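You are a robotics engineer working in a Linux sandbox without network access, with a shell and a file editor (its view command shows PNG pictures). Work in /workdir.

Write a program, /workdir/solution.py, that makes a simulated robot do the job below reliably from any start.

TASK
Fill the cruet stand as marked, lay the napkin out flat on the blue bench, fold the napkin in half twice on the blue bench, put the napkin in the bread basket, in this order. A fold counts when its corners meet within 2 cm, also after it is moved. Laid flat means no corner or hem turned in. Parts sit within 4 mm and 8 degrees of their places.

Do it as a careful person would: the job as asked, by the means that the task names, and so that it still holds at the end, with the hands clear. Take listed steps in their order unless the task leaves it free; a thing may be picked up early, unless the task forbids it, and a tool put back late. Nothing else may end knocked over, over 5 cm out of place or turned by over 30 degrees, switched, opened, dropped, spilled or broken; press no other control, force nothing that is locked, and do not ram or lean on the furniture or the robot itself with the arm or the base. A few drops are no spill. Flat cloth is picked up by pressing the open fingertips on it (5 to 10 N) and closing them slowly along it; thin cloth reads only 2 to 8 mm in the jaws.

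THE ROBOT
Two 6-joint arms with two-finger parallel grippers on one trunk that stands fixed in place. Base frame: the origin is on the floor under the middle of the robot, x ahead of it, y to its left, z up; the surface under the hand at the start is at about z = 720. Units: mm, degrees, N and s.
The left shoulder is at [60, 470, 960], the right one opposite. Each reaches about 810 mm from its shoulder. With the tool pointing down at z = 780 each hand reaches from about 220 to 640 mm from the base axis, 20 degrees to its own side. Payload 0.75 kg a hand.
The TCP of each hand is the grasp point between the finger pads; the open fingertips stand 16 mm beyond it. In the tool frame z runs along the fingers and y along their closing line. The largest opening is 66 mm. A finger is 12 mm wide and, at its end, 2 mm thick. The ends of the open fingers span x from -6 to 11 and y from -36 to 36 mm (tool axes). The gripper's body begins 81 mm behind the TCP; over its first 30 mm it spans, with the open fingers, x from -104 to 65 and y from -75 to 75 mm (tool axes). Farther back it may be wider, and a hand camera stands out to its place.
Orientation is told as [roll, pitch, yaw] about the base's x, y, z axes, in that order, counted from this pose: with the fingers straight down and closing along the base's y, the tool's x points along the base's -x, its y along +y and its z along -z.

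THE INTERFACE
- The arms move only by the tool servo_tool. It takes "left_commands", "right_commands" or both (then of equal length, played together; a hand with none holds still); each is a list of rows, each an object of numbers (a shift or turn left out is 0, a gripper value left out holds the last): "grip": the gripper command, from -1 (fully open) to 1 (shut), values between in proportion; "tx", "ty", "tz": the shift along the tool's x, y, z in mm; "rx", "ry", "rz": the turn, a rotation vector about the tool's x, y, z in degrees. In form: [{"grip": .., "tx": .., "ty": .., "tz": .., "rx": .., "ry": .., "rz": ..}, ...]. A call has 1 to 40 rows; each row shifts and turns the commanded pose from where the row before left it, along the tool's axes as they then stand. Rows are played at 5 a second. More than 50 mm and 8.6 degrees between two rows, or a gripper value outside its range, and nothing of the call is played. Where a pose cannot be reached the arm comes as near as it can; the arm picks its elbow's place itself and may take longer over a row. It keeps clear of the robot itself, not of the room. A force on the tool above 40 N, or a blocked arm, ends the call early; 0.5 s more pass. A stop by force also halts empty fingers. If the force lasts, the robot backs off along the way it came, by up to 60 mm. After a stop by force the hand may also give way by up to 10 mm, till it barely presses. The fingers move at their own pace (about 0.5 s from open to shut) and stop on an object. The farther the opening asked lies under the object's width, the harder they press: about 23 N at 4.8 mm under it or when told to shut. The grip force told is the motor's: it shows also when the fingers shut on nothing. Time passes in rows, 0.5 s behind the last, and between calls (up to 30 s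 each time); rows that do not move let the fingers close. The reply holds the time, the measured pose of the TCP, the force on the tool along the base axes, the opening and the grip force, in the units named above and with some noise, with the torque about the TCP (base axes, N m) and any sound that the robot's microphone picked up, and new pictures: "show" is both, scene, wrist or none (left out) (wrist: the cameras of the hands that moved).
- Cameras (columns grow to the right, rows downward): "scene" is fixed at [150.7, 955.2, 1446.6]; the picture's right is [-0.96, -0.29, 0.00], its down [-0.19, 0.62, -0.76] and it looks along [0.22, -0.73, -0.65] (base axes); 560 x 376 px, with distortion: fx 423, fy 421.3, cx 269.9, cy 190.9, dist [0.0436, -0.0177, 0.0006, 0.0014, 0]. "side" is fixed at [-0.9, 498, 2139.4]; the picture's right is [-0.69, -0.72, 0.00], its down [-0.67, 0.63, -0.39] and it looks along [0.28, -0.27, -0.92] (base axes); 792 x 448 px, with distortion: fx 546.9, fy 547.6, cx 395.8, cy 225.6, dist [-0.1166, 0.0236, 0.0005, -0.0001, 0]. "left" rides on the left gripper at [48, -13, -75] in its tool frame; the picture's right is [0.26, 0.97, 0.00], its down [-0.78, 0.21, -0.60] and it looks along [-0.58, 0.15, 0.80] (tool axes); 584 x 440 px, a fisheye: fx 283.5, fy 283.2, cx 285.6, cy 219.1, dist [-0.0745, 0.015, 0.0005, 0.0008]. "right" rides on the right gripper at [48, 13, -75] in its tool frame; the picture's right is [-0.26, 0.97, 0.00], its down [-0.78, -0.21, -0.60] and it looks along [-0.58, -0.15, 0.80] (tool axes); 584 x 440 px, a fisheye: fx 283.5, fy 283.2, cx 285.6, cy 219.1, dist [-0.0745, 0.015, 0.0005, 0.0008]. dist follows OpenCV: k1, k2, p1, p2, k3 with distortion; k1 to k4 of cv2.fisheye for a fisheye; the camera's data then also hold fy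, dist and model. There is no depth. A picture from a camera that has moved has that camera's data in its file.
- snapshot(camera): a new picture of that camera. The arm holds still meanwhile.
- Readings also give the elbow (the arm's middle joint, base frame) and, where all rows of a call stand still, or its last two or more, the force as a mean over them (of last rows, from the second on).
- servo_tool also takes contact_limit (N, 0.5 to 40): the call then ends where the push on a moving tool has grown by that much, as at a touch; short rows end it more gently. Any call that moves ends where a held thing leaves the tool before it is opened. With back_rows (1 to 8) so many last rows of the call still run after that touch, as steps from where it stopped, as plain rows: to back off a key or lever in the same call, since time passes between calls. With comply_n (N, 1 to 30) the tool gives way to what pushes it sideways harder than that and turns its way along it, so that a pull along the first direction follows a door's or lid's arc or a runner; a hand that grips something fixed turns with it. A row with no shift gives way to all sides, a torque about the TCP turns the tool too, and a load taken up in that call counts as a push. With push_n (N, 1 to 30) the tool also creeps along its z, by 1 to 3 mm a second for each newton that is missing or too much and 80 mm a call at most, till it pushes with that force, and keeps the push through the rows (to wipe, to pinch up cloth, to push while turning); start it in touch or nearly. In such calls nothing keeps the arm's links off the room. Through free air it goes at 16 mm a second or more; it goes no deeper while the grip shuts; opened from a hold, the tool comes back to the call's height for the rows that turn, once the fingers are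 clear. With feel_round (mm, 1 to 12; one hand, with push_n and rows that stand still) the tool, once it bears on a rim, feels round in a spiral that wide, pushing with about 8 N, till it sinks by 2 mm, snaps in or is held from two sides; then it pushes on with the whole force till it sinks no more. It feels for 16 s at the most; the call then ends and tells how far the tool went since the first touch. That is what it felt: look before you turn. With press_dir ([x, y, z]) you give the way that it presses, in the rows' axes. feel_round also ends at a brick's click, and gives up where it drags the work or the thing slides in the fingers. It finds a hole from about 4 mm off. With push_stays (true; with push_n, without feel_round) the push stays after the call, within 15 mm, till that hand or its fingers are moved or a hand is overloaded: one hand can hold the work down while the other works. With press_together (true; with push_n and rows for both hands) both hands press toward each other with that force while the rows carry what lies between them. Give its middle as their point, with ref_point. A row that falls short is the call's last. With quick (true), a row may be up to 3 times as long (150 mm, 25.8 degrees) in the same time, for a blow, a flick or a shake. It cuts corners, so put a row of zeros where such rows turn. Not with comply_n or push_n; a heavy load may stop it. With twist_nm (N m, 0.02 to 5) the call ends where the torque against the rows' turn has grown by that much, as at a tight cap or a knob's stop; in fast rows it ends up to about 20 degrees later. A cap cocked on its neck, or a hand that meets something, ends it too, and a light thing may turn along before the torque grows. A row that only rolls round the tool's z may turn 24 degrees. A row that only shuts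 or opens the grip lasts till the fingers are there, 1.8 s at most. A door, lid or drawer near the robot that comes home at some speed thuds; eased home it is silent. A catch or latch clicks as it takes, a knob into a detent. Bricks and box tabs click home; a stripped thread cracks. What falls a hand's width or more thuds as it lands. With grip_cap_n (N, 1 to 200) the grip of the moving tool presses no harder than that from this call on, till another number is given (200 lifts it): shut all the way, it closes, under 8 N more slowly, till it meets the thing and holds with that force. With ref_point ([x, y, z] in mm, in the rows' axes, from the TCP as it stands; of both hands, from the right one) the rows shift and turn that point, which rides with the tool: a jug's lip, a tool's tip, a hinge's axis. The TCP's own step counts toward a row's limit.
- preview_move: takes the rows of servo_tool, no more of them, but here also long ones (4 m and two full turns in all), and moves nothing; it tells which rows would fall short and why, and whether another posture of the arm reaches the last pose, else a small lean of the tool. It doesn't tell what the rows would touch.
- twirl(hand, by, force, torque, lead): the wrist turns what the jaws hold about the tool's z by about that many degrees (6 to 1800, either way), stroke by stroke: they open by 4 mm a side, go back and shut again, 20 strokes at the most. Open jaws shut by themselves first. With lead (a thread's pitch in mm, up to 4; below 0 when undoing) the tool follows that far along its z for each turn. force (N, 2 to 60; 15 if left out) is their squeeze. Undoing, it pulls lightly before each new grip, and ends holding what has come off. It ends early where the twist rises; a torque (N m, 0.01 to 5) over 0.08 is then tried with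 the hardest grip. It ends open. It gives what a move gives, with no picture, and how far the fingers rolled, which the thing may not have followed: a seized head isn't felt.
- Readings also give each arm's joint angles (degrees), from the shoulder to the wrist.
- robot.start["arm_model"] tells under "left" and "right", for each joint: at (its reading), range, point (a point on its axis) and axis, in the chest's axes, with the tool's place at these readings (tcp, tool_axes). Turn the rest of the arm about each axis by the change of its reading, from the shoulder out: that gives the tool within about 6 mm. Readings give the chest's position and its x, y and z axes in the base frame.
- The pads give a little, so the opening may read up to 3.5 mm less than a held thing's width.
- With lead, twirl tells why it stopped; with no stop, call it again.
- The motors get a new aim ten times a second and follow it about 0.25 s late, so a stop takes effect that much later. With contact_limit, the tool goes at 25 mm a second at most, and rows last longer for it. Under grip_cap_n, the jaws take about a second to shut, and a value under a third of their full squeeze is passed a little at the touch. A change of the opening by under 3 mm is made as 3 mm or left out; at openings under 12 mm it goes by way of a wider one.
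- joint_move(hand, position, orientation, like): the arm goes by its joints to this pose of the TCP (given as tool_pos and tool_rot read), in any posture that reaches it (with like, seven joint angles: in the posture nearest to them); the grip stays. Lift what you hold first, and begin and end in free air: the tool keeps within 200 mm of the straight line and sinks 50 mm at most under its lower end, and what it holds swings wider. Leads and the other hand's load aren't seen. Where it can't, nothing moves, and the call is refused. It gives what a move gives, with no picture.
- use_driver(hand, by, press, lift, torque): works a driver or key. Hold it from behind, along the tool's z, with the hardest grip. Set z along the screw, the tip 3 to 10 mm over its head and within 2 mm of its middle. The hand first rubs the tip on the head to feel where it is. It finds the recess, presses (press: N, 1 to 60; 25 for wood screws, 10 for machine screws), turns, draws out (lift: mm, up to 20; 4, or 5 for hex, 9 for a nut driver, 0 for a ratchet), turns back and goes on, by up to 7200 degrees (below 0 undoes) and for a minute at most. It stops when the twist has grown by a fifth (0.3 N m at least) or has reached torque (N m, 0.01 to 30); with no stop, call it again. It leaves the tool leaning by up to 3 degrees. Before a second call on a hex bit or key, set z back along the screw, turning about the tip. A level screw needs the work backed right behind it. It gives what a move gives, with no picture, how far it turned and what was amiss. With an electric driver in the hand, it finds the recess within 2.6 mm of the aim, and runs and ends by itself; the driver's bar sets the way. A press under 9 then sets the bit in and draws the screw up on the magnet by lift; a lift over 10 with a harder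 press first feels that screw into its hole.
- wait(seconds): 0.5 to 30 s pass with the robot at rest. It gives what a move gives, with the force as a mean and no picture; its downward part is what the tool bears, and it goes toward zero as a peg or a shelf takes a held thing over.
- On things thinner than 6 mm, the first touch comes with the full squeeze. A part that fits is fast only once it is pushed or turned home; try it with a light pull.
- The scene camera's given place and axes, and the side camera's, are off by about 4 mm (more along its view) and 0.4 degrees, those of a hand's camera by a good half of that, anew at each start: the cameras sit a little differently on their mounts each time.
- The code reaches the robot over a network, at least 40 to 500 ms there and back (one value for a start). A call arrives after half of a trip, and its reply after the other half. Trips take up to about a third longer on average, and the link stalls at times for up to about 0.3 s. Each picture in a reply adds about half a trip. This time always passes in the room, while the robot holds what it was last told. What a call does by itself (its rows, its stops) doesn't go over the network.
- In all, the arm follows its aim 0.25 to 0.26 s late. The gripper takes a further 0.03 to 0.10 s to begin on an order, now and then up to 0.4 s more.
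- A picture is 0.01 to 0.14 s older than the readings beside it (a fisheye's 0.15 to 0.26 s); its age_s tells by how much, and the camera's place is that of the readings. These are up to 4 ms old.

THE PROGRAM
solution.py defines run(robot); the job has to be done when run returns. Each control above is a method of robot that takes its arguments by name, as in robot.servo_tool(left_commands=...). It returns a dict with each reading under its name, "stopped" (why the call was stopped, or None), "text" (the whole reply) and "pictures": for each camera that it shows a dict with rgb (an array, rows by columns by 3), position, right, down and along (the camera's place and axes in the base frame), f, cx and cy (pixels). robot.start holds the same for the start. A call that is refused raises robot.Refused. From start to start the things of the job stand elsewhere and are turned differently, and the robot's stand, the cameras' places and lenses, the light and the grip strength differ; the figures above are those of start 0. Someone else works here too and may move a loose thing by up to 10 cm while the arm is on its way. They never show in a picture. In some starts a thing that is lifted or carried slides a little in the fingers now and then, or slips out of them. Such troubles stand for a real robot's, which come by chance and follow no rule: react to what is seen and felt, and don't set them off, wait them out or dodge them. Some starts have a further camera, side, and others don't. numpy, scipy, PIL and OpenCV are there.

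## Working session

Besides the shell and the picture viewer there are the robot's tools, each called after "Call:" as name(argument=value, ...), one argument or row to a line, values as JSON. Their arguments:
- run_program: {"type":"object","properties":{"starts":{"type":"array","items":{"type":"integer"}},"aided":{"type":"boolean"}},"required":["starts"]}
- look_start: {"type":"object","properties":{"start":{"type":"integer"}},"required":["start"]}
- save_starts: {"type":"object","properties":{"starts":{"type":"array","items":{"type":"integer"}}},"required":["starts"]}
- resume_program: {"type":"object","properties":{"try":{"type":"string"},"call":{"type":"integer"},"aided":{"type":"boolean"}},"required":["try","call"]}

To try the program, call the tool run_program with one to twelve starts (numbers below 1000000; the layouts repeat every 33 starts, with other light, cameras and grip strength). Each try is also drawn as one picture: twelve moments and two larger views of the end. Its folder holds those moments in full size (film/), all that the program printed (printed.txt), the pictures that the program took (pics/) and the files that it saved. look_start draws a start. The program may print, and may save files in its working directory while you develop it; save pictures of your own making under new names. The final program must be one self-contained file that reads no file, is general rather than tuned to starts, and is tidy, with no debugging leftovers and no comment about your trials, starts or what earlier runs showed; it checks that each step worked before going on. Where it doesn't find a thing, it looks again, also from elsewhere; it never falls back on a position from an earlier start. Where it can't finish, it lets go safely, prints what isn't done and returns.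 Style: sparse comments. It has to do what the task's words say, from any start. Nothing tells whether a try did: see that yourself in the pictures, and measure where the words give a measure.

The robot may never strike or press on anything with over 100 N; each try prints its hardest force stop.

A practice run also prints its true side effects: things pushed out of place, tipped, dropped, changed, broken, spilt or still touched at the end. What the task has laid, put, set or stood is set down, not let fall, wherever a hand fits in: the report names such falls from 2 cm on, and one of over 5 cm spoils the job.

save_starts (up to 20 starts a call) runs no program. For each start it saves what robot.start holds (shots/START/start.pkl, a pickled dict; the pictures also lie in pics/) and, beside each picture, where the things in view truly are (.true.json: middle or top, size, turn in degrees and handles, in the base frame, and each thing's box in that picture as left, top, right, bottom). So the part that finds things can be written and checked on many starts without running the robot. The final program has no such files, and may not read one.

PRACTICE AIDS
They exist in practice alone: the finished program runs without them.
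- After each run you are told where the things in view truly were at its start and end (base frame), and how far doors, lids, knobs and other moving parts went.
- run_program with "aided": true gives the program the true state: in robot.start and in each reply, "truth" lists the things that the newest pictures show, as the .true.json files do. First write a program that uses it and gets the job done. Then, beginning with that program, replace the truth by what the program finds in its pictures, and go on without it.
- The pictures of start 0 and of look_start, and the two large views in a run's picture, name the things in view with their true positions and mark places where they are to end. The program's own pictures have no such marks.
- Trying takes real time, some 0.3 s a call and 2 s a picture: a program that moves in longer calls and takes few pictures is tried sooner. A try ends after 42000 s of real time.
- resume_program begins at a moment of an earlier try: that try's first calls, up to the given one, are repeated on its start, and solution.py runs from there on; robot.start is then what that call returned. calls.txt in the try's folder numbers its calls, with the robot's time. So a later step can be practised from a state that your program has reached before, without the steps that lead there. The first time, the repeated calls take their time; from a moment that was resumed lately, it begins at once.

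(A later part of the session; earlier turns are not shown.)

```bash
cd /workdir/dev; cat parts/10_base.py
```

```text
"""Fills the cruet stand, spreads the napkin, folds it twice and lays it in the bread basket."""
import functools
import itertools
import re

import cv2
import numpy as np
from scipy import ndimage
from scipy.optimize import least_squares
from scipy.spatial import cKDTree
from scipy.spatial.transform import Rotation

BENCH_Z = 720.0
UP = np.array([0.0, 0.0, 1.0])
SOFTNESS = np.array([0.33, 0.2, 0.15, 0.4, 0.4, 0.4])  # degrees a newton metre
TOOL_DOWN = np.diag([-1.0, 1.0, -1.0])


class Unfinished(Exception):
    pass


# ---------------------------------------------------------------- geometry

def turn(vector):
    return Rotation.from_rotvec(np.radians(vector)).as_matrix()


def turn_of(matrix):
    return np.degrees(Rotation.from_matrix(matrix).as_rotvec())


def about_z(angle):
    c, s = np.cos(np.radians(angle)), np.sin(np.radians(angle))
    return np.array([[c, -s, 0], [s, c, 0], [0, 0, 1.0]])


def about_y(angle):
    c, s = np.cos(np.radians(angle)), np.sin(np.radians(angle))
    return np.array([[c, 0, s], [0, 1.0, 0], [-s, 0, c]])


def tool_axes(angles):
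    roll, pitch, yaw = angles
    c, s = np.cos(np.radians(roll)), np.sin(np.radians(roll))
    return about_z(yaw) @ about_y(pitch) @ np.array([[1.0, 0, 0], [0, c, -s], [0, s, c]]) @ TOOL_DOWN


def tool_angles(axes):
    return Rotation.from_matrix(axes @ TOOL_DOWN).as_euler("xyz", degrees=True)


def wrap(angle):
    return (angle + 180) % 360 - 180


def norm(vector):
    return np.linalg.norm(vector, axis=-1)


def unit(vector):
    vector = np.asarray(vector, float)
    return vector / (norm(vector)[..., None] + 1e-12)


def heading(vector):
    return np.degrees(np.arctan2(vector[1], vector[0]))


def toward(angle):
    return np.array([np.cos(np.radians(angle)), np.sin(np.radians(angle))])


def at_height(points, z):
    points = np.asarray(points, float)[..., :2]
    return np.concatenate([points, np.full(points.shape[:-1] + (1,), z)], -1)


def raised(pose, height):
    return np.asarray(pose, float) + [0, 0, height, 0, 0, 0]


# ---------------------------------------------------------------- cameras

class View:
    """A picture with its camera's pose; a hand's picture follows that arm's calibration."""

    def __init__(self, picture, arm=None):
        self.rgb = np.asarray(picture["rgb"])
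        self.focal = np.array([picture["f"], picture.get("fy", picture["f"])], float)
        self.middle = np.array([picture["cx"], picture["cy"]], float)
        self.dist = np.array(picture.get("dist", np.zeros(5)), float)
        self.fisheye = picture.get("model") == "fisheye"
        axes = np.array([picture["right"], picture["down"], picture["along"]], float).T
        self.told = np.array(picture["position"], float), Rotation.from_matrix(axes).as_matrix()
        self.arm = arm
        self.position, self.axes = self.told
        if arm:
            self.joints, self.width = arm.joints.copy(), arm.width
            self.told_tool = arm.forward(self.joints)
            self.update()

    def pose_with(self, errors):
        p0, r0 = self.told_tool
        p1, r1 = self.arm.frame(self.joints, errors)
        return (p1 + r1 @ (r0.T @ (self.told[0] - p0) + errors[6:9]),
                r1 @ turn(errors[9:12]) @ r0.T @ self.told[1])

    def update(self):
        if self.arm:
            self.position, self.axes = self.pose_with(self.arm.errors)
            self.tool = self.arm.frame(self.joints)
        return self

    def project(self, points, pose=None):
        position, axes = pose or (self.position, self.axes)
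        local = (np.asarray(points, float) - position) @ axes
        xy, z, k = local[..., :2], local[..., 2:], self.dist
        if self.fisheye:
            radius = norm(xy)[..., None] + 1e-9
            angle = np.minimum(np.arctan2(radius, z), 1.6)
            s = angle ** 2
            flat = xy / radius * angle * (1 + s * (k[0] + s * (k[1] + s * (k[2] + s * k[3]))))
        else:
            xy = np.clip(xy / np.maximum(z, 1), -1.6, 1.6)
            s = np.sum(xy ** 2, -1, keepdims=True)
            flat = (xy * (1 + s * (k[0] + s * (k[1] + s * k[4])))
                    + 2 * xy.prod(-1, keepdims=True) * k[[2, 3]] + (s + 2 * xy ** 2) * k[[3, 2]])
        return flat * self.focal + self.middle

    def rays(self, pixels):
        flat = (np.asarray(pixels, float) - self.middle) / self.focal
        k, seen = self.dist, norm(flat)[..., None] + 1e-9
        true = seen
        for _ in range(8):
            s = true ** 2
            true = seen / (1 + s * (k[0] + s * (k[1] + (s * (k[2] + s * k[3]) if self.fisheye else 0))))
        angle = true if self.fisheye else np.arctan(true)
        return np.concatenate([flat / seen * np.sin(angle), np.cos(angle)], -1) @ self.axes.T

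    def on_plane(self, pixels, z):
        rays = self.rays(pixels)
        return self.position + rays * ((z - self.position[2]) / np.minimum(rays[..., 2:], -1e-3))


def sample(image, pixels, border=0):
    grid = np.asarray(pixels, np.float32)
    shape = grid.shape[:-1]
    count = int(np.prod(shape))
    flat = np.zeros((-(-count // 1024) * 1024, 2), np.float32)
    flat[:count] = grid.reshape(-1, 2)
    values = cv2.remap(image, flat.reshape(-1, 1024, 2), None, cv2.INTER_LINEAR, borderValue=(border,) * 4)
    return values.reshape((-1,) + image.shape[2:])[:count].reshape(shape + image.shape[2:])


def disc(radius):
    return cv2.getStructuringElement(cv2.MORPH_ELLIPSE, (2 * int(radius) + 1,) * 2)


class Grid:
    """A level raster: rows run along x, columns along y."""

    def __init__(self, low, high, step):
        self.low, self.step = np.array(low, float), step
        self.shape = tuple(np.ceil((np.array(high) - self.low) / step).astype(int))
        self.points = self.point(np.stack(np.indices(self.shape), -1))

    def point(self, cell):
        return self.low + np.asarray(cell) * self.step

    def cell(self, point):
        return (np.asarray(point)[..., :2] - self.low) / self.step

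    def read(self, image, points, border=0):
        return sample(image, self.cell(points)[..., ::-1], border)


# ---------------------------------------------------------------- arms

class Arm:
    """Poses are true ones, as [x, y, z, roll, pitch, yaw] with the yaw not wrapped."""

    def __init__(self, start, name):
        self.name, self.side = name, 1 if name == "left" else -1
        model, used = start["arm_model"][name], [0, 1, 3, 4, 5, 6]
        points = np.array(model["point"])[used] + start["chest position"]
        self.shoulder = points[1]
        self.upper, self.fore = norm(points[2] - points[1]), norm(points[4] - points[2])
        self.hand = norm(np.array(model["tcp"]) + start["chest position"] - points[4])
        self.crank = np.degrees(np.arccos(self.fore / self.upper))
        self.limits = np.array(model["range"])[used]
        self.errors = np.zeros(15)  # joint zeros, the camera's shift and turn on its mount, the shoulder's shift
        self.grip = -1.0
        self.read(start)
        self.command = self.joints - self.lag(self.joints)[0]
        self.goal = self.pose()

    def read(self, reply):
        self.force = np.array(reply[self.name + "_force"], float)
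        self.width = reply[self.name + "_grip_width"]
        told = np.array(reply[self.name + "_joint angles"], float)[[0, 1, 3, 4, 5, 6]]
        fine = self.inverse(np.array(reply[self.name + "_tool_pos"]),
                            tool_axes(reply[self.name + "_tool_rot"]), told)[0]
        self.joints = fine if np.abs(fine - told).max() < 0.5 else told

    def forward(self, q):
        base = about_z(-self.side * q[0])
        fore = base @ about_y(q[1] + q[2])
        axes = fore @ about_z(-self.side * q[3]) @ about_y(q[4]) @ about_z(-self.side * q[5])
        elbow = self.shoulder + self.upper * (base @ about_y(q[1] + self.crank))[:, 2]
        return elbow + self.fore * fore[:, 2] + self.hand * axes[:, 2], axes

    def inverse(self, position, axes, near):
        """Joint angles for a pose, and how many degrees the elbow is from being stretched."""
        wrist = position - self.hand * axes[:, 2] - self.shoulder
        span, azimuth = norm(wrist), heading(wrist)
        cosine = (span ** 2 - self.upper ** 2 - self.fore ** 2) / (2 * self.upper * self.fore)
        bend = np.arccos(np.clip(cosine, -1, 1))
        lift = np.degrees(np.arctan2(norm(wrist[:2]), wrist[2])
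                          - np.arctan2(self.fore * np.sin(bend), self.upper + self.fore * np.cos(bend)))
        bend = np.degrees(bend)
        rest = (about_z(azimuth) @ about_y(lift + bend)).T @ axes
        first, last = heading(rest[:, 2]), heading([-rest[2, 0], rest[2, 1]])
        middle = np.degrees(np.arccos(np.clip(rest[2, 2], -1, 1)))
        options = np.array([[-self.side * azimuth, lift - self.crank, bend + self.crank,
                             -self.side * (first + flip), middle * (1 - flip / 90), -self.side * (last + flip)]
                            for flip in (0, 180)])
        options = near + wrap(options - near)
        q = options[np.argmin(np.abs(options - near)[:, 3:].sum(1))]
        return q, bend - 10 if cosine < 1 else -10 - 100 * (cosine - 1)

    def posture(self, pose, most_twist=100):
        """The usual joint angles for a pose, with the wrist bent downward and its roll told by the yaw."""
        roll = self.side * (pose[5] - heading(pose[:2] - self.shoulder[:2]))
        q, spare = self.solve(pose, np.array([0, 0, 90, 0, 80, roll]))
        if wrap(q[4]) < 0 or abs(q[3]) > 60:
            twist = wrap(q[3] + 180 * (wrap(q[4]) < 0))
            q, spare = self.solve(pose, np.array([0, 0, 90, twist, 60, roll - twist]))
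        return q, min(spare, q[4] - 12, most_twist - abs(q[3]))

    def frame(self, joints=None, errors=None):
        errors = self.errors if errors is None else errors
        position, axes = self.forward((self.joints if joints is None else joints) + errors[:6])
        return position + errors[12:], axes

    def solve(self, pose, near):
        """The readings at which the tool truly has this pose, and how many degrees the joints have to spare."""
        q, spare = self.inverse(pose[:3] - self.errors[12:], tool_axes(pose[3:]), near + self.errors[:6])
        q = q - self.errors[:6]
        return q, min(spare, (q - self.limits[:, 0]).min(), (self.limits[:, 1] - q).min(), q[2] - self.crank - 10)

    def pose(self):
        position, axes = self.frame()
        angles = tool_angles(axes)
        expected = self.side * (self.joints[5] - self.joints[0])
        angles[2] = expected + wrap(angles[2] - expected)
        return np.r_[position, angles]

    def lag(self, q):
        """How far the soft joints sag from their command, and how far friction lets them trail it."""
        sines = np.sin(np.radians([q[1] + self.crank, q[1] + q[2], q[1] + q[2] + q[4]]))
        elbow = 3.0 * sines[1] + 0.65 * sines[2]
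        shoulder = 5.4 * sines[0] + elbow
        return (np.array([0, 0.2 * shoulder, 0.12 * elbow, 0, 0, 0]),
                np.array([0.18, 0.5 + 0.11 * abs(shoulder), 0.45, 0.15, 0.25, 0.18]))

    def give(self, force):
        """How far a force on the fingers shifts and turns the tool."""
        here, axes = self.frame()
        slopes = np.array([self.frame(self.joints + step)[0] - here for step in np.eye(6)])
        there, bent = self.frame(self.joints + SOFTNESS * (slopes @ force) * 0.0573)
        return np.r_[there - here, wrap(tool_angles(bent) - tool_angles(axes))]

    def drag(self):
        """Where each joint stands in its friction band: 1 when it is being drawn upward, -1 downward."""
        sag, friction = self.lag(self.joints)
        return (self.command + sag - self.joints) / friction

    def assume(self, drag):
        sag, friction = self.lag(self.joints)
        self.command = self.joints - sag + drag * friction

    def rows(self, poses, grips):
        """Servo rows that lead through the poses; with each, its joint command and how the joints then move."""
        q, drag = self.joints, np.clip(self.drag(), -1, 1)
        position, axes = self.forward(self.command)
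        rows, states, run = [], [], np.zeros(6)
        for pose, grip in zip(poses, grips):
            step = self.solve(pose, q)[0] - q
            q, drag = q + step, np.clip(drag + step / 0.06, -1, 1)
            run = np.where(run * step > 0, run, 0) + step
            sag, friction = self.lag(q)
            aim, aim_axes = self.forward(q - sag + drag * friction)
            shift, twist = axes.T @ (aim - position), turn_of(axes.T @ aim_axes)
            shift, twist = shift * min(1, 49.5 / (norm(shift) + 1e-9)), twist * min(1, 8.5 / (norm(twist) + 1e-9))
            position, axes = position + axes @ shift, axes @ turn(twist)
            rows.append(dict(zip(("tx", "ty", "tz", "rx", "ry", "rz", "grip"), map(float, [*shift, *twist, grip]))))
            states.append((self.inverse(position, axes, q)[0], run))
        return rows, states


def grip_for(width):
    return float(np.clip(1 - width / 33.0, -1, 1))


class Rig:
    def __init__(self, robot):
        self.robot = robot
        self.left, self.right = Arm(robot.start, "left"), Arm(robot.start, "right")
        self.arms = [self.left, self.right]
        self.fixed = [name for name in ("side", "scene") if name in robot.start["pictures"]]
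        self.rested = True

    def other(self, arm):
        return self.right if arm is self.left else self.left

    def note(self, reply):
        self.reply, self.rested = reply, False
        for arm in self.arms:
            arm.read(reply)
        return reply["stopped"]

    def play(self, paths, grips=None, pressing=False, **options):
        """Plays equally long lists of poses, one a row; returns why it was stopped, or None."""
        first, count = 0, len(next(iter(paths.values())))
        grips = {arm: np.broadcast_to((grips or {}).get(arm, arm.grip), count) for arm in paths}
        while first < count:
            last = first + int(np.ceil((count - first) / np.ceil((count - first) / 40)))
            commands, states = {}, {}
            for arm, path in paths.items():
                commands[arm.name + "_commands"], states[arm] = arm.rows(path[first:last], grips[arm][first:last])
            stopped = self.note(self.robot.servo_tool(**commands, **options))
            cut = re.search(r"(?:the arm can:|stopped in) row (\d+)", self.reply["text"])
            if cut:
                last = min(last, first + max(1, int(cut[1])))
            for arm, path in paths.items():
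                (arm.command, run), arm.goal = states[arm][last - first - 1], np.array(path[last - 1])
                arm.grip = float(grips[arm][last - 1])
                if stopped or cut and norm(arm.pose()[:3] - arm.goal[:3]) > 12:
                    arm.command, arm.goal = arm.joints - arm.lag(arm.joints)[0], arm.pose()
                elif not pressing:
                    known = np.where(np.abs(run) > 1, np.sign(run), 0)
                    arm.assume(np.clip(arm.drag(), np.where(known > 0, 0.8, -1.2), np.where(known < 0, -0.8, 1.2)))
            # bunched cloth that settles in the jaws is told as lost
            if stopped and not ("left the tool" in stopped and all(1 < arm.width < 12 for arm in paths)):
                return stopped
            if any(norm(arm.goal[:3] - path[last - 1][:3]) > 60 for arm, path in paths.items()):
                return "out of reach"
            first = last
        return None

    def move(self, routes, speed=170, grips=None, **options):
        """Moves the arms together along straight lines through their waypoints."""
        routes = {arm: np.vstack([arm.goal, np.atleast_2d(route)]) for arm, route in routes.items()}
        paths = {arm: [] for arm in routes}
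        for leg in range(len(next(iter(routes.values()))) - 1):
            steps = np.array([route[leg + 1] - route[leg] for route in routes.values()])
            count = int(max(norm(steps[:, :3]).max() / (speed / 5), norm(steps[:, 3:]).max() / 7)) + 1
            for (arm, route), step in zip(routes.items(), steps):
                paths[arm] += [route[leg] + step * (k + 1) / count for k in range(count)]
        return self.play(paths, grips, **options)

    def travel(self, routes, speed=170, grips=None):
        stopped = self.move(routes, speed, grips)
        if stopped:
            raise Unfinished("an arm was stopped on its way: " + stopped)

    def settle(self, arms, within=1.0, tries=4):
        for _ in range(tries):
            off = [arm for arm in arms if norm(arm.pose()[:3] - arm.goal[:3]) > within]
            if not off:
                break
            self.play({arm: [arm.goal] for arm in off})

    def set_grip(self, grips, rows=2, **options):
        commands = {}
        for arm, grip in grips.items():
            commands[arm.name + "_commands"] = [{"grip": float(g)} for g in np.linspace(arm.grip, grip, rows + 1)[1:]]
            arm.grip = grip
        return self.note(self.robot.servo_tool(**commands, **options))

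    def wait(self, seconds):
        self.note(self.robot.wait(seconds=seconds))
        self.rested = True

    def look(self, camera):
        arm = camera if isinstance(camera, Arm) else None
        if arm and not self.rested:
            self.wait(0.5)
        name = arm.name if arm else camera
        return View(self.robot.snapshot(camera=name)["pictures"][name], arm)
```

```bash
cd /workdir/dev; cat parts/75_scoop.py; cat devkit.py
```

```text
# ---------------------------------------------------------------- taking several layers by their faces

SLOPE, SKEW, FLIP = 38.0, 18.0, 158.0
GAPE = 40.0
DEEP, FROM_END = 24.0, 32.0
LIFTED, LANDED = (55, DEEP, 68), (33, 18, 10)


def sloped(arm, tip, way, slope, flip=0, width=0):
    """The pose that slopes down along a heading, rolled about its axis, with its lower fingertip at a point."""
    yaw = way + 90 * arm.side
    axes = tool_axes([arm.side * (slope - 90), 0, yaw]) @ about_z(-arm.side * flip)
    return tipped(tip + width / 2 * axes[:, 1] * np.sign(axes[2, 1]), axes, yaw + arm.side * flip)


class Scoop:
    """A corner that a hand takes from its own side; along leads from the corner along that side's edge."""

    def __init__(self, arm, corner, along):
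        self.arm, self.corner, self.along = arm, corner, unit(along)
        self.inward = -arm.side * np.sign(along[0]) * toward(heading(along) + 90)
        self.way = heading(self.inward - np.tan(np.radians(SKEW)) * self.along)

    def point(self, along, inside, height):
        return at_height(self.corner + along * self.along + inside * self.inward, BENCH_Z + height)

    def pose(self, along, inside, height, width=0, flip=0, slope=SLOPE):
        return sloped(self.arm, self.point(along, inside, height), self.way, slope, flip, width)

    def biting(self):
        return sloped(self.arm, self.point(37, 23, 7), heading(self.inward), 54, -90)

    def height(self):
        pose = self.arm.pose()
        return tip_of(pose)[2] - self.arm.width / 2 * abs(tool_axes(pose[3:])[2, 1]) - BENCH_Z


class Folder:
    def __init__(self, hands):
        self.hands, self.rig, self.survey, self.room = hands, hands.rig, hands.survey, hands.room

    def together(self, scoops, route, speed, width=None, **options):
        grips = None if width is None else {scoop.arm: grip_for(width) for scoop in scoops}
        if self.rig.move({scoop.arm: route(scoop) for scoop in scoops}, speed, grips, **options):
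            raise Lost()

    def jaws(self, scoops, pose, first, last):
        """Opens or shuts the jaws while the lower finger stays."""
        widths = np.r_[np.linspace(first, last, int(abs(last - first) / 7) + 2)[1:], last]
        self.rig.play({scoop.arm: [pose(scoop, width) for width in widths] for scoop in scoops},
                      {scoop.arm: [grip_for(width) for width in widths] for scoop in scoops})

    def take(self, scoops):
        """Raises a hump in all layers, slides the lower finger through it and clamps them."""
        rig, arms = self.rig, [scoop.arm for scoop in scoops]
        self.together(scoops, lambda s: [raised(s.biting(), 200) + [20, 40 * s.arm.side, 0, 0, 0, 0],
                                         raised(s.biting(), 60)], 220, 46)
        self.together(scoops, lambda s: [raised(s.biting(), 12)], 90)
        self.hands.bite({s.arm: s.biting() for s in scoops}, {s.arm: s.along for s in scoops}, 18, 9)
        self.debug("bitten")
        self.together(scoops, lambda s: [raised(s.arm.goal, 3)], 40)
        rig.set_grip({arm: grip_for(GAPE) for arm in arms}, 4)
        self.together(scoops, lambda s: [raised(s.arm.goal, 35), s.pose(45, -5, 65, 0, -45, 46), s.pose(48, -14, 20, GAPE),
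                                         s.pose(48, -14, 5, GAPE)], 120)
        rig.settle(arms, 1.5, 3)
        self.together(scoops, lambda s: [s.pose(48, -14, -4, GAPE)], 20, pressing=True)
        floor = {scoop: scoop.height() for scoop in scoops}
        self.debug("before", scoops)
        for along, inside, height in ((48, -12, 1), (47, -6, 0.5), (46, 0, 0.5), (45, 6, 0.5), (44, 13, 2), (42, DEEP, 6)):
            self.together(scoops, lambda s: [s.pose(along, inside, floor[s] + height, GAPE)], 40, pressing=True)
            print("  in", inside, np.array([np.r_[(s.arm.pose() - s.arm.goal)[:2], s.height() - floor[s]] for s in scoops]).ravel())
        self.together(scoops, lambda s: [s.pose(FROM_END, DEEP, 16, GAPE)], 50)
        rig.settle(arms, 2, 2)
        self.jaws(scoops, lambda s, width: s.pose(FROM_END, DEEP, 16, width), GAPE, 0)
        print("clamp", np.array(list(floor.values())), [arm.width for arm in arms])
        self.debug("clamped")
        self.together(scoops, lambda s: [s.pose(*LIFTED)], 70)
        print("under", [self.left_behind(scoop) for scoop in scoops])
        self.debug("lifted", scoops)

    def left_behind(self, scoop):
        """How much cloth still lies under a lifted corner."""
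        view = self.rig.look(scoop.arm)
        points = [scoop.point(along, inside, 2) for along in range(12, 41, 2) for inside in range(10, 37, 2)]
        return np.mean(hues(sample(smooth(view, 1), view.project(points)))[1] > 0)

    def arc(self, start, end, share):
        """A pose on the way of a corner that is turned over onto another."""
        ahead, high = (1 - np.cos(np.pi * share)) / 2, np.sin(np.pi * share)
        first, last = start.point(FROM_END, DEEP, 16), end.point(*LANDED)
        return sloped(start.arm, first + ahead * (last - first) + 95 * high * UP,
                      start.way + share * wrap(end.way - start.way), SLOPE + 5 * share - 15 * high, FLIP * share)

    def fold_over(self, napkin):
        """Turns the near end of the strip over onto its far end."""
        rig = self.rig
        far_left, near_left, near_right, far_right = np.roll(napkin.frame, -np.argmax(napkin.frame @ [1, 1]), 0)
        sides = (rig.left, near_left, far_left), (rig.right, near_right, far_right)
        ends = {Scoop(arm, near, far - near): Scoop(arm, far, near - far) for arm, near, far in sides}
        print("spare", [(min(round(s.arm.posture(self.arc(s, ends[s], t), 160)[1]) for t in np.linspace(0, 1, 13)),
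                         min(round(self.room.clearance(s.arm, self.arc(s, ends[s], t), 4)) for t in np.linspace(0, 1, 13))) for s in ends])
        self.take(list(ends))
        shares = np.linspace(0, 1, 13)
        self.together(ends, lambda s: [self.arc(s, ends[s], share) for share in shares[3:-1]], 110)
        self.together(ends, lambda s: [self.arc(s, ends[s], 1)], 60)
        rig.settle(rig.arms, 2, 3)
        self.debug("laid")
        scoops = list(ends.values())
        over = lambda s, inside, height, width: s.pose(LANDED[0], inside, height, width, FLIP, SLOPE + 5)
        self.jaws(scoops, lambda s, width: over(s, *LANDED[1:], width), 0, 16)
        self.together(scoops, lambda s: [over(s, -12, 10, 16), over(s, -25, 70, 16)], 60)
        self.together(scoops, lambda s: [s.pose(along, -40, 200, 16, flip)
                                         for along, flip in ((70, FLIP), (90, 120), (110, 80), (130, 40), (150, 0))], 200)
        return self.hands.see("fold2")

    def stow(self, napkin):
        """Carries the napkin by its loose corners, which lie far and right, and lays it out in the basket."""
        rig, arm, basket = self.rig, self.rig.right, self.room.basket
        corner, _, _, near = np.roll(napkin.frame, -np.argmax(napkin.frame @ [1, -1]), 0)
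        scoop = Scoop(arm, corner, near - corner)
        self.survey.park(rig.left)
        self.take([scoop])
        inside = lambda x, y, height: at_height(basket[:2] + about_z(basket[2])[:2, :2] @ [x, y], BENCH_Z + height)
        way = scoop.way + wrap(basket[2] + 90 - heading(scoop.inward))
        at = lambda x, y, height, slope, width=0: sloped(arm, inside(x, y, height), way, slope, 0, width)
        self.together([scoop], lambda s: [s.pose(60, 50, 120), s.pose(80, 80, 250, slope=60)], 100)
        self.debug("up")
        route = [at(-67, 67, 250, 75), at(-67, 67, 208, 75), at(-25, 25, 168, 70), at(62, -62, 30, 60), at(62, -62, 14, 60)]
        print([(arm.posture(p, 160)[0].round(), round(self.room.clearance(arm, p, 4))) for p in route])
        self.together([scoop], lambda s: route[:1], 130)
        rig.wait(1)
        self.debug("over")
        self.together([scoop], lambda s: route[1:], 90)
        self.debug("laid")
        self.jaws([scoop], lambda s, width: at(62, -62, 14, 60, width), 0, 14)
        self.together([scoop], lambda s: [at(66, -84, 24, 60, 14), at(72, -98, 50, 60, 14), at(72, -98, 110, 60, 14)], 50)

    def see_stowed(self):
        arm, basket = self.rig.right, self.room.basket
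        views = [self.survey.see(arm, viewpoint(arm, at_height(basket, BASKET_FLOOR), basket[2], 5, 330))]
        napkin = Napkin(views, self.room, BASKET_FLOOR + 6)
        self.hands.debug("stowed", napkin)
        print("   seen %.3f" % (napkin.area / SIDE ** 2), napkin.sides.round(), "%.1f" % napkin.shear, napkin.tip_gaps.round(), np.round(napkin.dents))
        return napkin
import pickle, numpy as np, cv2, copy
import sol
from sol import *
np.set_printoptions(suppress=True,linewidth=200,precision=1)
def T(r): return {t['name']+('_top' if 'top' in t else ''):t for t in r.get('truth',[])}
def save(name,obj): pickle.dump(obj,open(name,'wb'))
def png(name,im): cv2.imwrite(name,np.ascontiguousarray(im[...,::-1]) if im.ndim==3 else im)
def inside(P,stand,Tr):
    t=Tr['cruet stand']; P=np.array(P,float)
    return (P-[*t['centre'][:2],0])@about_z(stand[2]-t['yaw']).T+[*stand[:2],0]
LOG=[]
def WHY(g): return ' / '.join(l for l in g.reply['text'].split('\n') if not l.startswith(('left_','right_','time_s','chest')))[:260]
def watch(g,limit=8):
    play=g.play
    def p(paths,grips=None,pressing=False,**k):
        st=play(paths,grips,pressing,**k)
        for a,path in paths.items():
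            e=a.pose()-path[-1]; LOG.append((a.name,len(path),st,pressing or bool(k),e))
            if st: print('STOP',a.name,g.reply['time_s'],st[:90],a.force,e[:3])
            if not st and not k and not pressing and (norm(e[:3])>limit or norm(e[3:])>5): print('OFF',a.name,g.reply['time_s'],path[-1],e,round(a.posture(path[-1])[1]),WHY(g))
        return st
    g.play=p
def strip(g):
    g.robot=None; g.__dict__.pop('play',None); g.__dict__.pop('look',None); g.reply=None
def keep(g,S,name='state.pkl',**more):
    """state for resume_program"""
    d=dict(g.__dict__); 
    for k in ('robot','play','look','reply'): d.pop(k,None)
    sg=S.calibration.sightings
    for s,_ in sg: s.view.rgb=s.view.rgb[:1,:1]
    save(name,dict(rig=d,cal=S.calibration,**more))
def back(robot,path,cls=None):
    d=pickle.load(open(path if '/' in path[:1] else '/workdir/runs/%s/state.pkl'%path,'rb'))
    g=Rig.__new__(Rig); g.__dict__.update(d['rig']); g.robot=robot
    S=(cls or Survey)(g); S.calibration=d['cal']; g.wait(0.5); watch(g)
    for a in g.arms:
        if not hasattr(a,'command'): a.assume(a.__dict__.pop('drag'))
    return g,S,d
def tru(g):
    """all truth via a fixed camera"""
    out={}
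    for c in g.fixed: out.update(T(g.robot.snapshot(camera=c)))
    return out
class Nap:
    def __init__(s,g,S,T0): s.g,s.S,s.T0=g,S,T0
    def __call__(s,tag=None):
        t=T(s.g.robot.snapshot(camera='side' if 'side' in s.g.fixed else 'scene')).get('napkin') or tru(s.g).get('napkin')
        if not t: print(tag,'not in view'); return None
        oc=inside(t['own_corners'],s.S.calibration.stand,s.T0); s.t=t
        if tag: print(tag,oc.round().astype(int).tolist(),t['lies_open'],t['top_z'],{k:v for k,v in t.items() if k not in('box','centre','corners','lies_open','name','own_corners','top_z')} or '')
        return oc
def setup(robot,path):
    g,S,d=back(robot,path); T0=d['T0']; C=S.calibration
    room=Room(C); b=inside(T0['bread basket']['centre'],C.stand,T0); room.basket=np.r_[b[:2],C.stand[2]-T0['cruet stand']['yaw']]; room.ledge=b[0]+85+262
    return g,S,T0,room,Nap(g,S,T0)
def orth(v,grid,z=722):
    px=v.project(at_height(grid.points,z)); return sample(v.rgb,px), sample(blind(v),px,1)==0
def topview(views,oc=None,low=(190,-130),high=(700,330),step=1.0,z=722):
    """x up, y left; the mean of the views"""
    grid=Grid(low,high,step); acc=0; w=1e-6
    for v in views:
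        im,ok=orth(v,grid,z); acc=acc+im*ok[...,None].astype(float); w=w+ok
    im=(acc/w[...,None]).astype(np.uint8)
    f=lambda p:tuple(int(round(k)) for k in (np.array(grid.shape)-1-grid.cell(np.array(p,float)))[::-1])
    im=np.ascontiguousarray(im[::-1,::-1])
    for x in range(200,701,100): cv2.putText(im,str(x),(0,f([x,0])[1]+4),0,.4,(255,255,0),1)
    for y in range(-300,401,100): cv2.putText(im,str(y),(f([0,y])[0]-10,10),0,.4,(255,255,0),1)
    for x in range(200,701,50):
        for y in range(-300,401,50): cv2.circle(im,f([x,y]),1,(255,255,0),-1)
    if oc is not None:
        for k,p in enumerate(oc): cv2.circle(im,f(p),3,(0,255,0),1); cv2.putText(im,str(k),f(p),0,.5,(0,255,0),1)
    return im
def draw(N,oc=None,low=(190,-150),high=(700,350),marks=(),view=None,plain=False):
    im=topview(N.views if view is None else [N.views[view]],oc,low,high)
    f=lambda p:np.round(np.array([high[1]-1-p[1],high[0]-1-p[0]])).astype(np.int32)
    if plain: return im
    if N.area: cv2.polylines(im,[np.array([f(p) for p in N.outline])],True,(0,0,0),1)
    if N.area:
        for c in N.corners:
            cv2.line(im,tuple(map(int,f(c.tip))),tuple(map(int,f(c.tip+38*toward(c.inward)))),(255,0,255),2)
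            cv2.putText(im,'%d/%d'%(100*c.trueness,c.opening),tuple(map(int,f(c.tip-22*toward(c.inward))+[-22,4])),0,.45,(255,255,255),1)
    for p in marks: cv2.drawMarker(im,tuple(map(int,f(p))),(255,0,255),cv2.MARKER_CROSS,12,2)
    return im
def offline(run):
    import glob
    d=pickle.load(open(glob.glob('/workdir/runs/%s*/state.pkl'%run)[0],'rb')); C=d['cal']; T0=d['T0']
    room=Room(C); b=inside(T0['bread basket']['centre'],C.stand,T0); room.basket=np.r_[b[:2],C.stand[2]-T0['cruet stand']['yaw']]; room.ledge=b[0]+85+262
    return room,pickle.load(open(glob.glob('/workdir/runs/%s*/log.pkl'%run)[0],'rb'))
def dry(run):
    import glob
    d=pickle.load(open(glob.glob('/workdir/runs/%s*/state.pkl'%run)[0],'rb')); g=Rig.__new__(Rig); g.__dict__.update(d['rig'])
    S=Survey(g); S.calibration=C=d['cal']; T0=d['T0']
    room=Room(C); b=inside(T0['bread basket']['centre'],C.stand,T0); room.basket=np.r_[b[:2],C.stand[2]-T0['cruet stand']['yaw']]; room.ledge=b[0]+85+262
    return g,S,room
class Shots:
    """numbered pictures + a log of views with the true corners"""
    def __init__(s,g,H,room,nap): s.g,s.H,s.room,s.nap,s.k,s.log=g,H,room,nap,0,[]; H.debug=s.debug; s.pics=()
    def put(s,im): png('top%02d.png'%s.k,im); s.k+=1
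    def debug(s,tag):
        s.nap(tag)
        if tag in s.pics: s.put(s.g.look('scene').rgb)
    def __call__(s,target=None,tag='free'):
        V=s.H.look(np.array([400,s.H.middle] if target is None else target,float)); oc=s.nap(tag); N=Napkin(V,s.room)
        m=s.H.middle; s.put(draw(N,oc,(180,m-230),(660,m+230),view=int(m<0 or 1))); s.log.append(dict(views=V,oc=oc)); save('log.pkl',s.log); return N,oc
def gaps(oc): return {(i,j):(oc[i]-oc[j]).round().astype(int).tolist() for i in range(4) for j in range(i) if norm(oc[i]-oc[j])<80}
def shear(oc):
    a=(oc[0]-oc[1]+oc[3]-oc[2])[:2]; b=(oc[2]-oc[1]+oc[3]-oc[0])[:2]; return round(90-np.degrees(np.arccos(unit(a)@unit(b))),1),round(norm(a)/2),round(norm(b)/2)

class Pics:
    def __init__(s,limit=60): s.k=0; s.limit=limit
    def put(s,im):
        if s.k<s.limit: png('top%02d.png'%s.k,im)
        s.k+=1
    def held(s,view,c,foot,axis):
        im=view.rgb.copy(); fr=Rotation.align_vectors([axis],[UP])[0].as_matrix()
        for z in (0,c.wall/2):
            for p in view.project((c.radius*circle(36)+z*UP)@fr.T+foot): cv2.circle(im,tuple(np.clip(p,-999,999).round().astype(int).tolist()),1,(255,0,255),-1)
        s.put(im[:380,60:524])
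def seated(g):
    Tr=tru(g); t=Tr['cruet stand']; out=[]
    for c in CRUETS:
        if c.name not in Tr: out.append('?'); continue
        e=Tr[c.name]; d=np.array(e['centre'])-on_stand(np.r_[t['centre'][:2],t['yaw']],c.well)
        out.append('%s %.0f z%.0f t%d'%(c.name[:3],norm(d[:2]),e['foot_top_z'][0],e['tilt']))
    return ' | '.join(out)
import contextlib,io
@contextlib.contextmanager
def quiet(name='out.txt'):
    with open(name,'a',buffering=1) as f, contextlib.redirect_stdout(f): yield

class HeldLog:
    def __init__(s,g,S,F): s.g,s.S,s.F,s.log=g,S,F,[]
    def __call__(s,tag,view):
        Tr=T(s.g.robot.snapshot(camera='left')); c=s.F.held
        if 'cruet stand' in Tr: s.T0=Tr
        e=Tr.get(c.name); v=copy.copy(view); v.__dict__.pop('tones',None); v.arm=copy.copy(view.arm)
        p=inside(e['centre'],s.ref[0],s.ref[1]) if e else None
        if e: print('  TRUE',tag,c.name,view.tool[1].T@(p-view.tool[0]),e['tilt'],e['foot_top_z'])
        s.log.append((tag,c.name,v,s.F.foot,e,p))

import glob,os
class Dev:
    """builds the job's objects, fresh or from the checkpoint that matches robot.start"""
    def __init__(s,robot,old=None):
        s.g=g=Rig(robot); watch(g); s.S=Survey(g); s.room=s.S.room; s.M=Mover(g,s.S); s.F=Filler(g,s.S,s.M); s.H=Hands(g,s.S); s.K=Folder(s.H); s.K.debug=s.scooping
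        s.k=0; s.log=[]; s.label='start'; s.ref=None; s.F.debug=lambda *a:None; s.H.debug=s.debug; s.pics=(); s.aided='truth' in robot.start
        t=robot.start['time_s']
        if old:
            d=pickle.load(open('/workdir/runs/%s/state.pkl'%old,'rb')); s.restore(dict(arms=d['rig']['arms'],cal=d['cal'],room=d['room'],ref=(d['room'].stand,d['T0']),shifts=(np.zeros(2),np.zeros(2)),label='filled'))
        elif t>1:
            for f in sorted(glob.glob('/workdir/runs/*/ck_%.1f_*.pkl'%t)):
                d=pickle.load(open(f,'rb'))
                if np.abs(d['arms'][0].joints-g.left.joints).max()+np.abs(d['arms'][1].joints-g.right.joints).max()<0.5: s.restore(d); break
            else: raise SystemExit('no checkpoint')
    def restore(s,d):
        C=s.S.calibration; C.places=d['cal'].places; C.sightings=d['cal'].sightings
        for a,b in zip(s.g.arms,d['arms']): a.__dict__.update(b.__dict__)
        for sg,_ in C.sightings: sg.view.arm=getattr(s.g,sg.view.arm.name)
        by={c.name:c for c in CRUETS}; r=d['room']
        s.room.ledge,s.room.basket,s.room.loose,s.room.seated=r.ledge,r.basket,{by[c.name]:f for c,f in r.loose.items()},[by[c.name] for c in r.seated]
        s.M.stand_shift,s.M.basket_shift=d['shifts']; s.ref=d['ref']; s.label=d['label']; s.g.wait(0.5)
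    def ck(s,label):
        s.g.wait(0.5); s.label=label
        for sg,_ in s.S.calibration.sightings: sg.view.rgb=sg.view.rgb[:1,:1]; sg.view.__dict__.pop('tones',None)
        save('ck_%.1f_%s.pkl'%(s.g.reply['time_s'],label),dict(arms=s.g.arms,cal=s.S.calibration,room=s.room,ref=s.ref,shifts=(s.M.stand_shift,s.M.basket_shift),label=label))
    def mark(s):
        if s.aided: s.ref=(s.room.stand.copy(),tru(s.g))
    def true(s,reply=None):
        if not s.aided: return None
        t=T(reply or {}).get('napkin')
        for c in s.g.fixed+['left','right']:
            t=t or T(s.g.robot.snapshot(camera=c)).get('napkin')
        s.t=t
        return inside(t['own_corners'],*s.ref) if t else None
    def say(s,tag,reply=None):
        oc=s.true(reply)
        if oc is not None: print('%4d'%s.g.reply['time_s'],tag,(oc-[0,0,720]).round().astype(int).tolist(),s.t['lies_open'],'top',int(s.t['top_z']-720),'shear %.1f %d %d'%shear(oc) if s.t['lies_open']>.8 else 'gaps %s'%[int(norm(oc[i]-oc[j])) for i in range(4) for j in range(i) if norm(oc[i]-oc[j])<100])
        return oc
    def put(s,im,tag=''):
        im=np.ascontiguousarray(im); cv2.putText(im,'%d %s'%(s.k,tag),(40,34),0,.8,(255,255,0),2); png('top%02d.png'%s.k,im); s.k+=1
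    def debug(s,tag,N=None,marks=()):
        if N is not None:
            oc=s.say('pic%d %s'%(s.k,tag)); c=np.array([430,0]) if tag[0]=='l' else N.middle.round(); h=260 if tag[0]=='l' else 195 if tag=='fold1' else 130; s.put(cv2.resize(draw(N,oc,c-h,c+h,marks,view=-1,plain=tag[0]!='l'),(520,520)),tag)
            vs=[copy.copy(v) for v in N.views]
            for v in vs: v.__dict__.pop('tones',None); v.arm=copy.copy(v.arm)
            save('look%02d.pkl'%(s.k-1),dict(views=vs,oc=oc,room=s.room,t=getattr(s,'t',None))); s.ck('%s.%d'%(tag,s.k-1))
        elif tag in s.pics: s.say(tag); s.put(s.g.look('scene').rgb,tag)
        elif tag in s.says: s.say(tag)
    says=(); zooms=False
    def scooping(s,tag,scoops=()):
        for c in scoops if s.zooms else ():
            v=s.g.look(c.arm); r=70 if tag=='before' else 150; m=np.clip(v.project(c.point(36,0,5)),r,[584-r,440-r]).astype(int); v.rgb=(255*(v.rgb/255.)**0.6).astype(np.uint8)
            s.put(cv2.resize(np.rot90(v.rgb[m[1]-r:m[1]+r,m[0]-r:m[0]+r],-c.arm.side),(520,520),interpolation=cv2.INTER_CUBIC),tag)
        s.debug(tag)
def previews(g):
    """tells when the robot's own preview objects to a two-hand call"""
    robot=g.robot
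    class R:
        def __getattr__(s,k): return getattr(robot,k)
        def servo_tool(s,**k):
            rows={n:v for n,v in k.items() if n.endswith('_commands')}
            if len(rows)==2:
                t=robot.preview_move(**rows)['text']
                if 'short' in t: print('PREVIEW',len(rows['left_commands']),t[:420].replace('\n',' '))
            t0=g.reply['time_s']; r=robot.servo_tool(**k); x=WHY_(r)
            if x: print('TEXT',r['time_s'],x)
            return r
    g.robot=R()
def WHY_(r): return ' / '.join(l for l in r['text'].split('\n') if not l.startswith(('left_','right_','time_s','chest','left joints allow','right joints allow','truth')))[:300]
```

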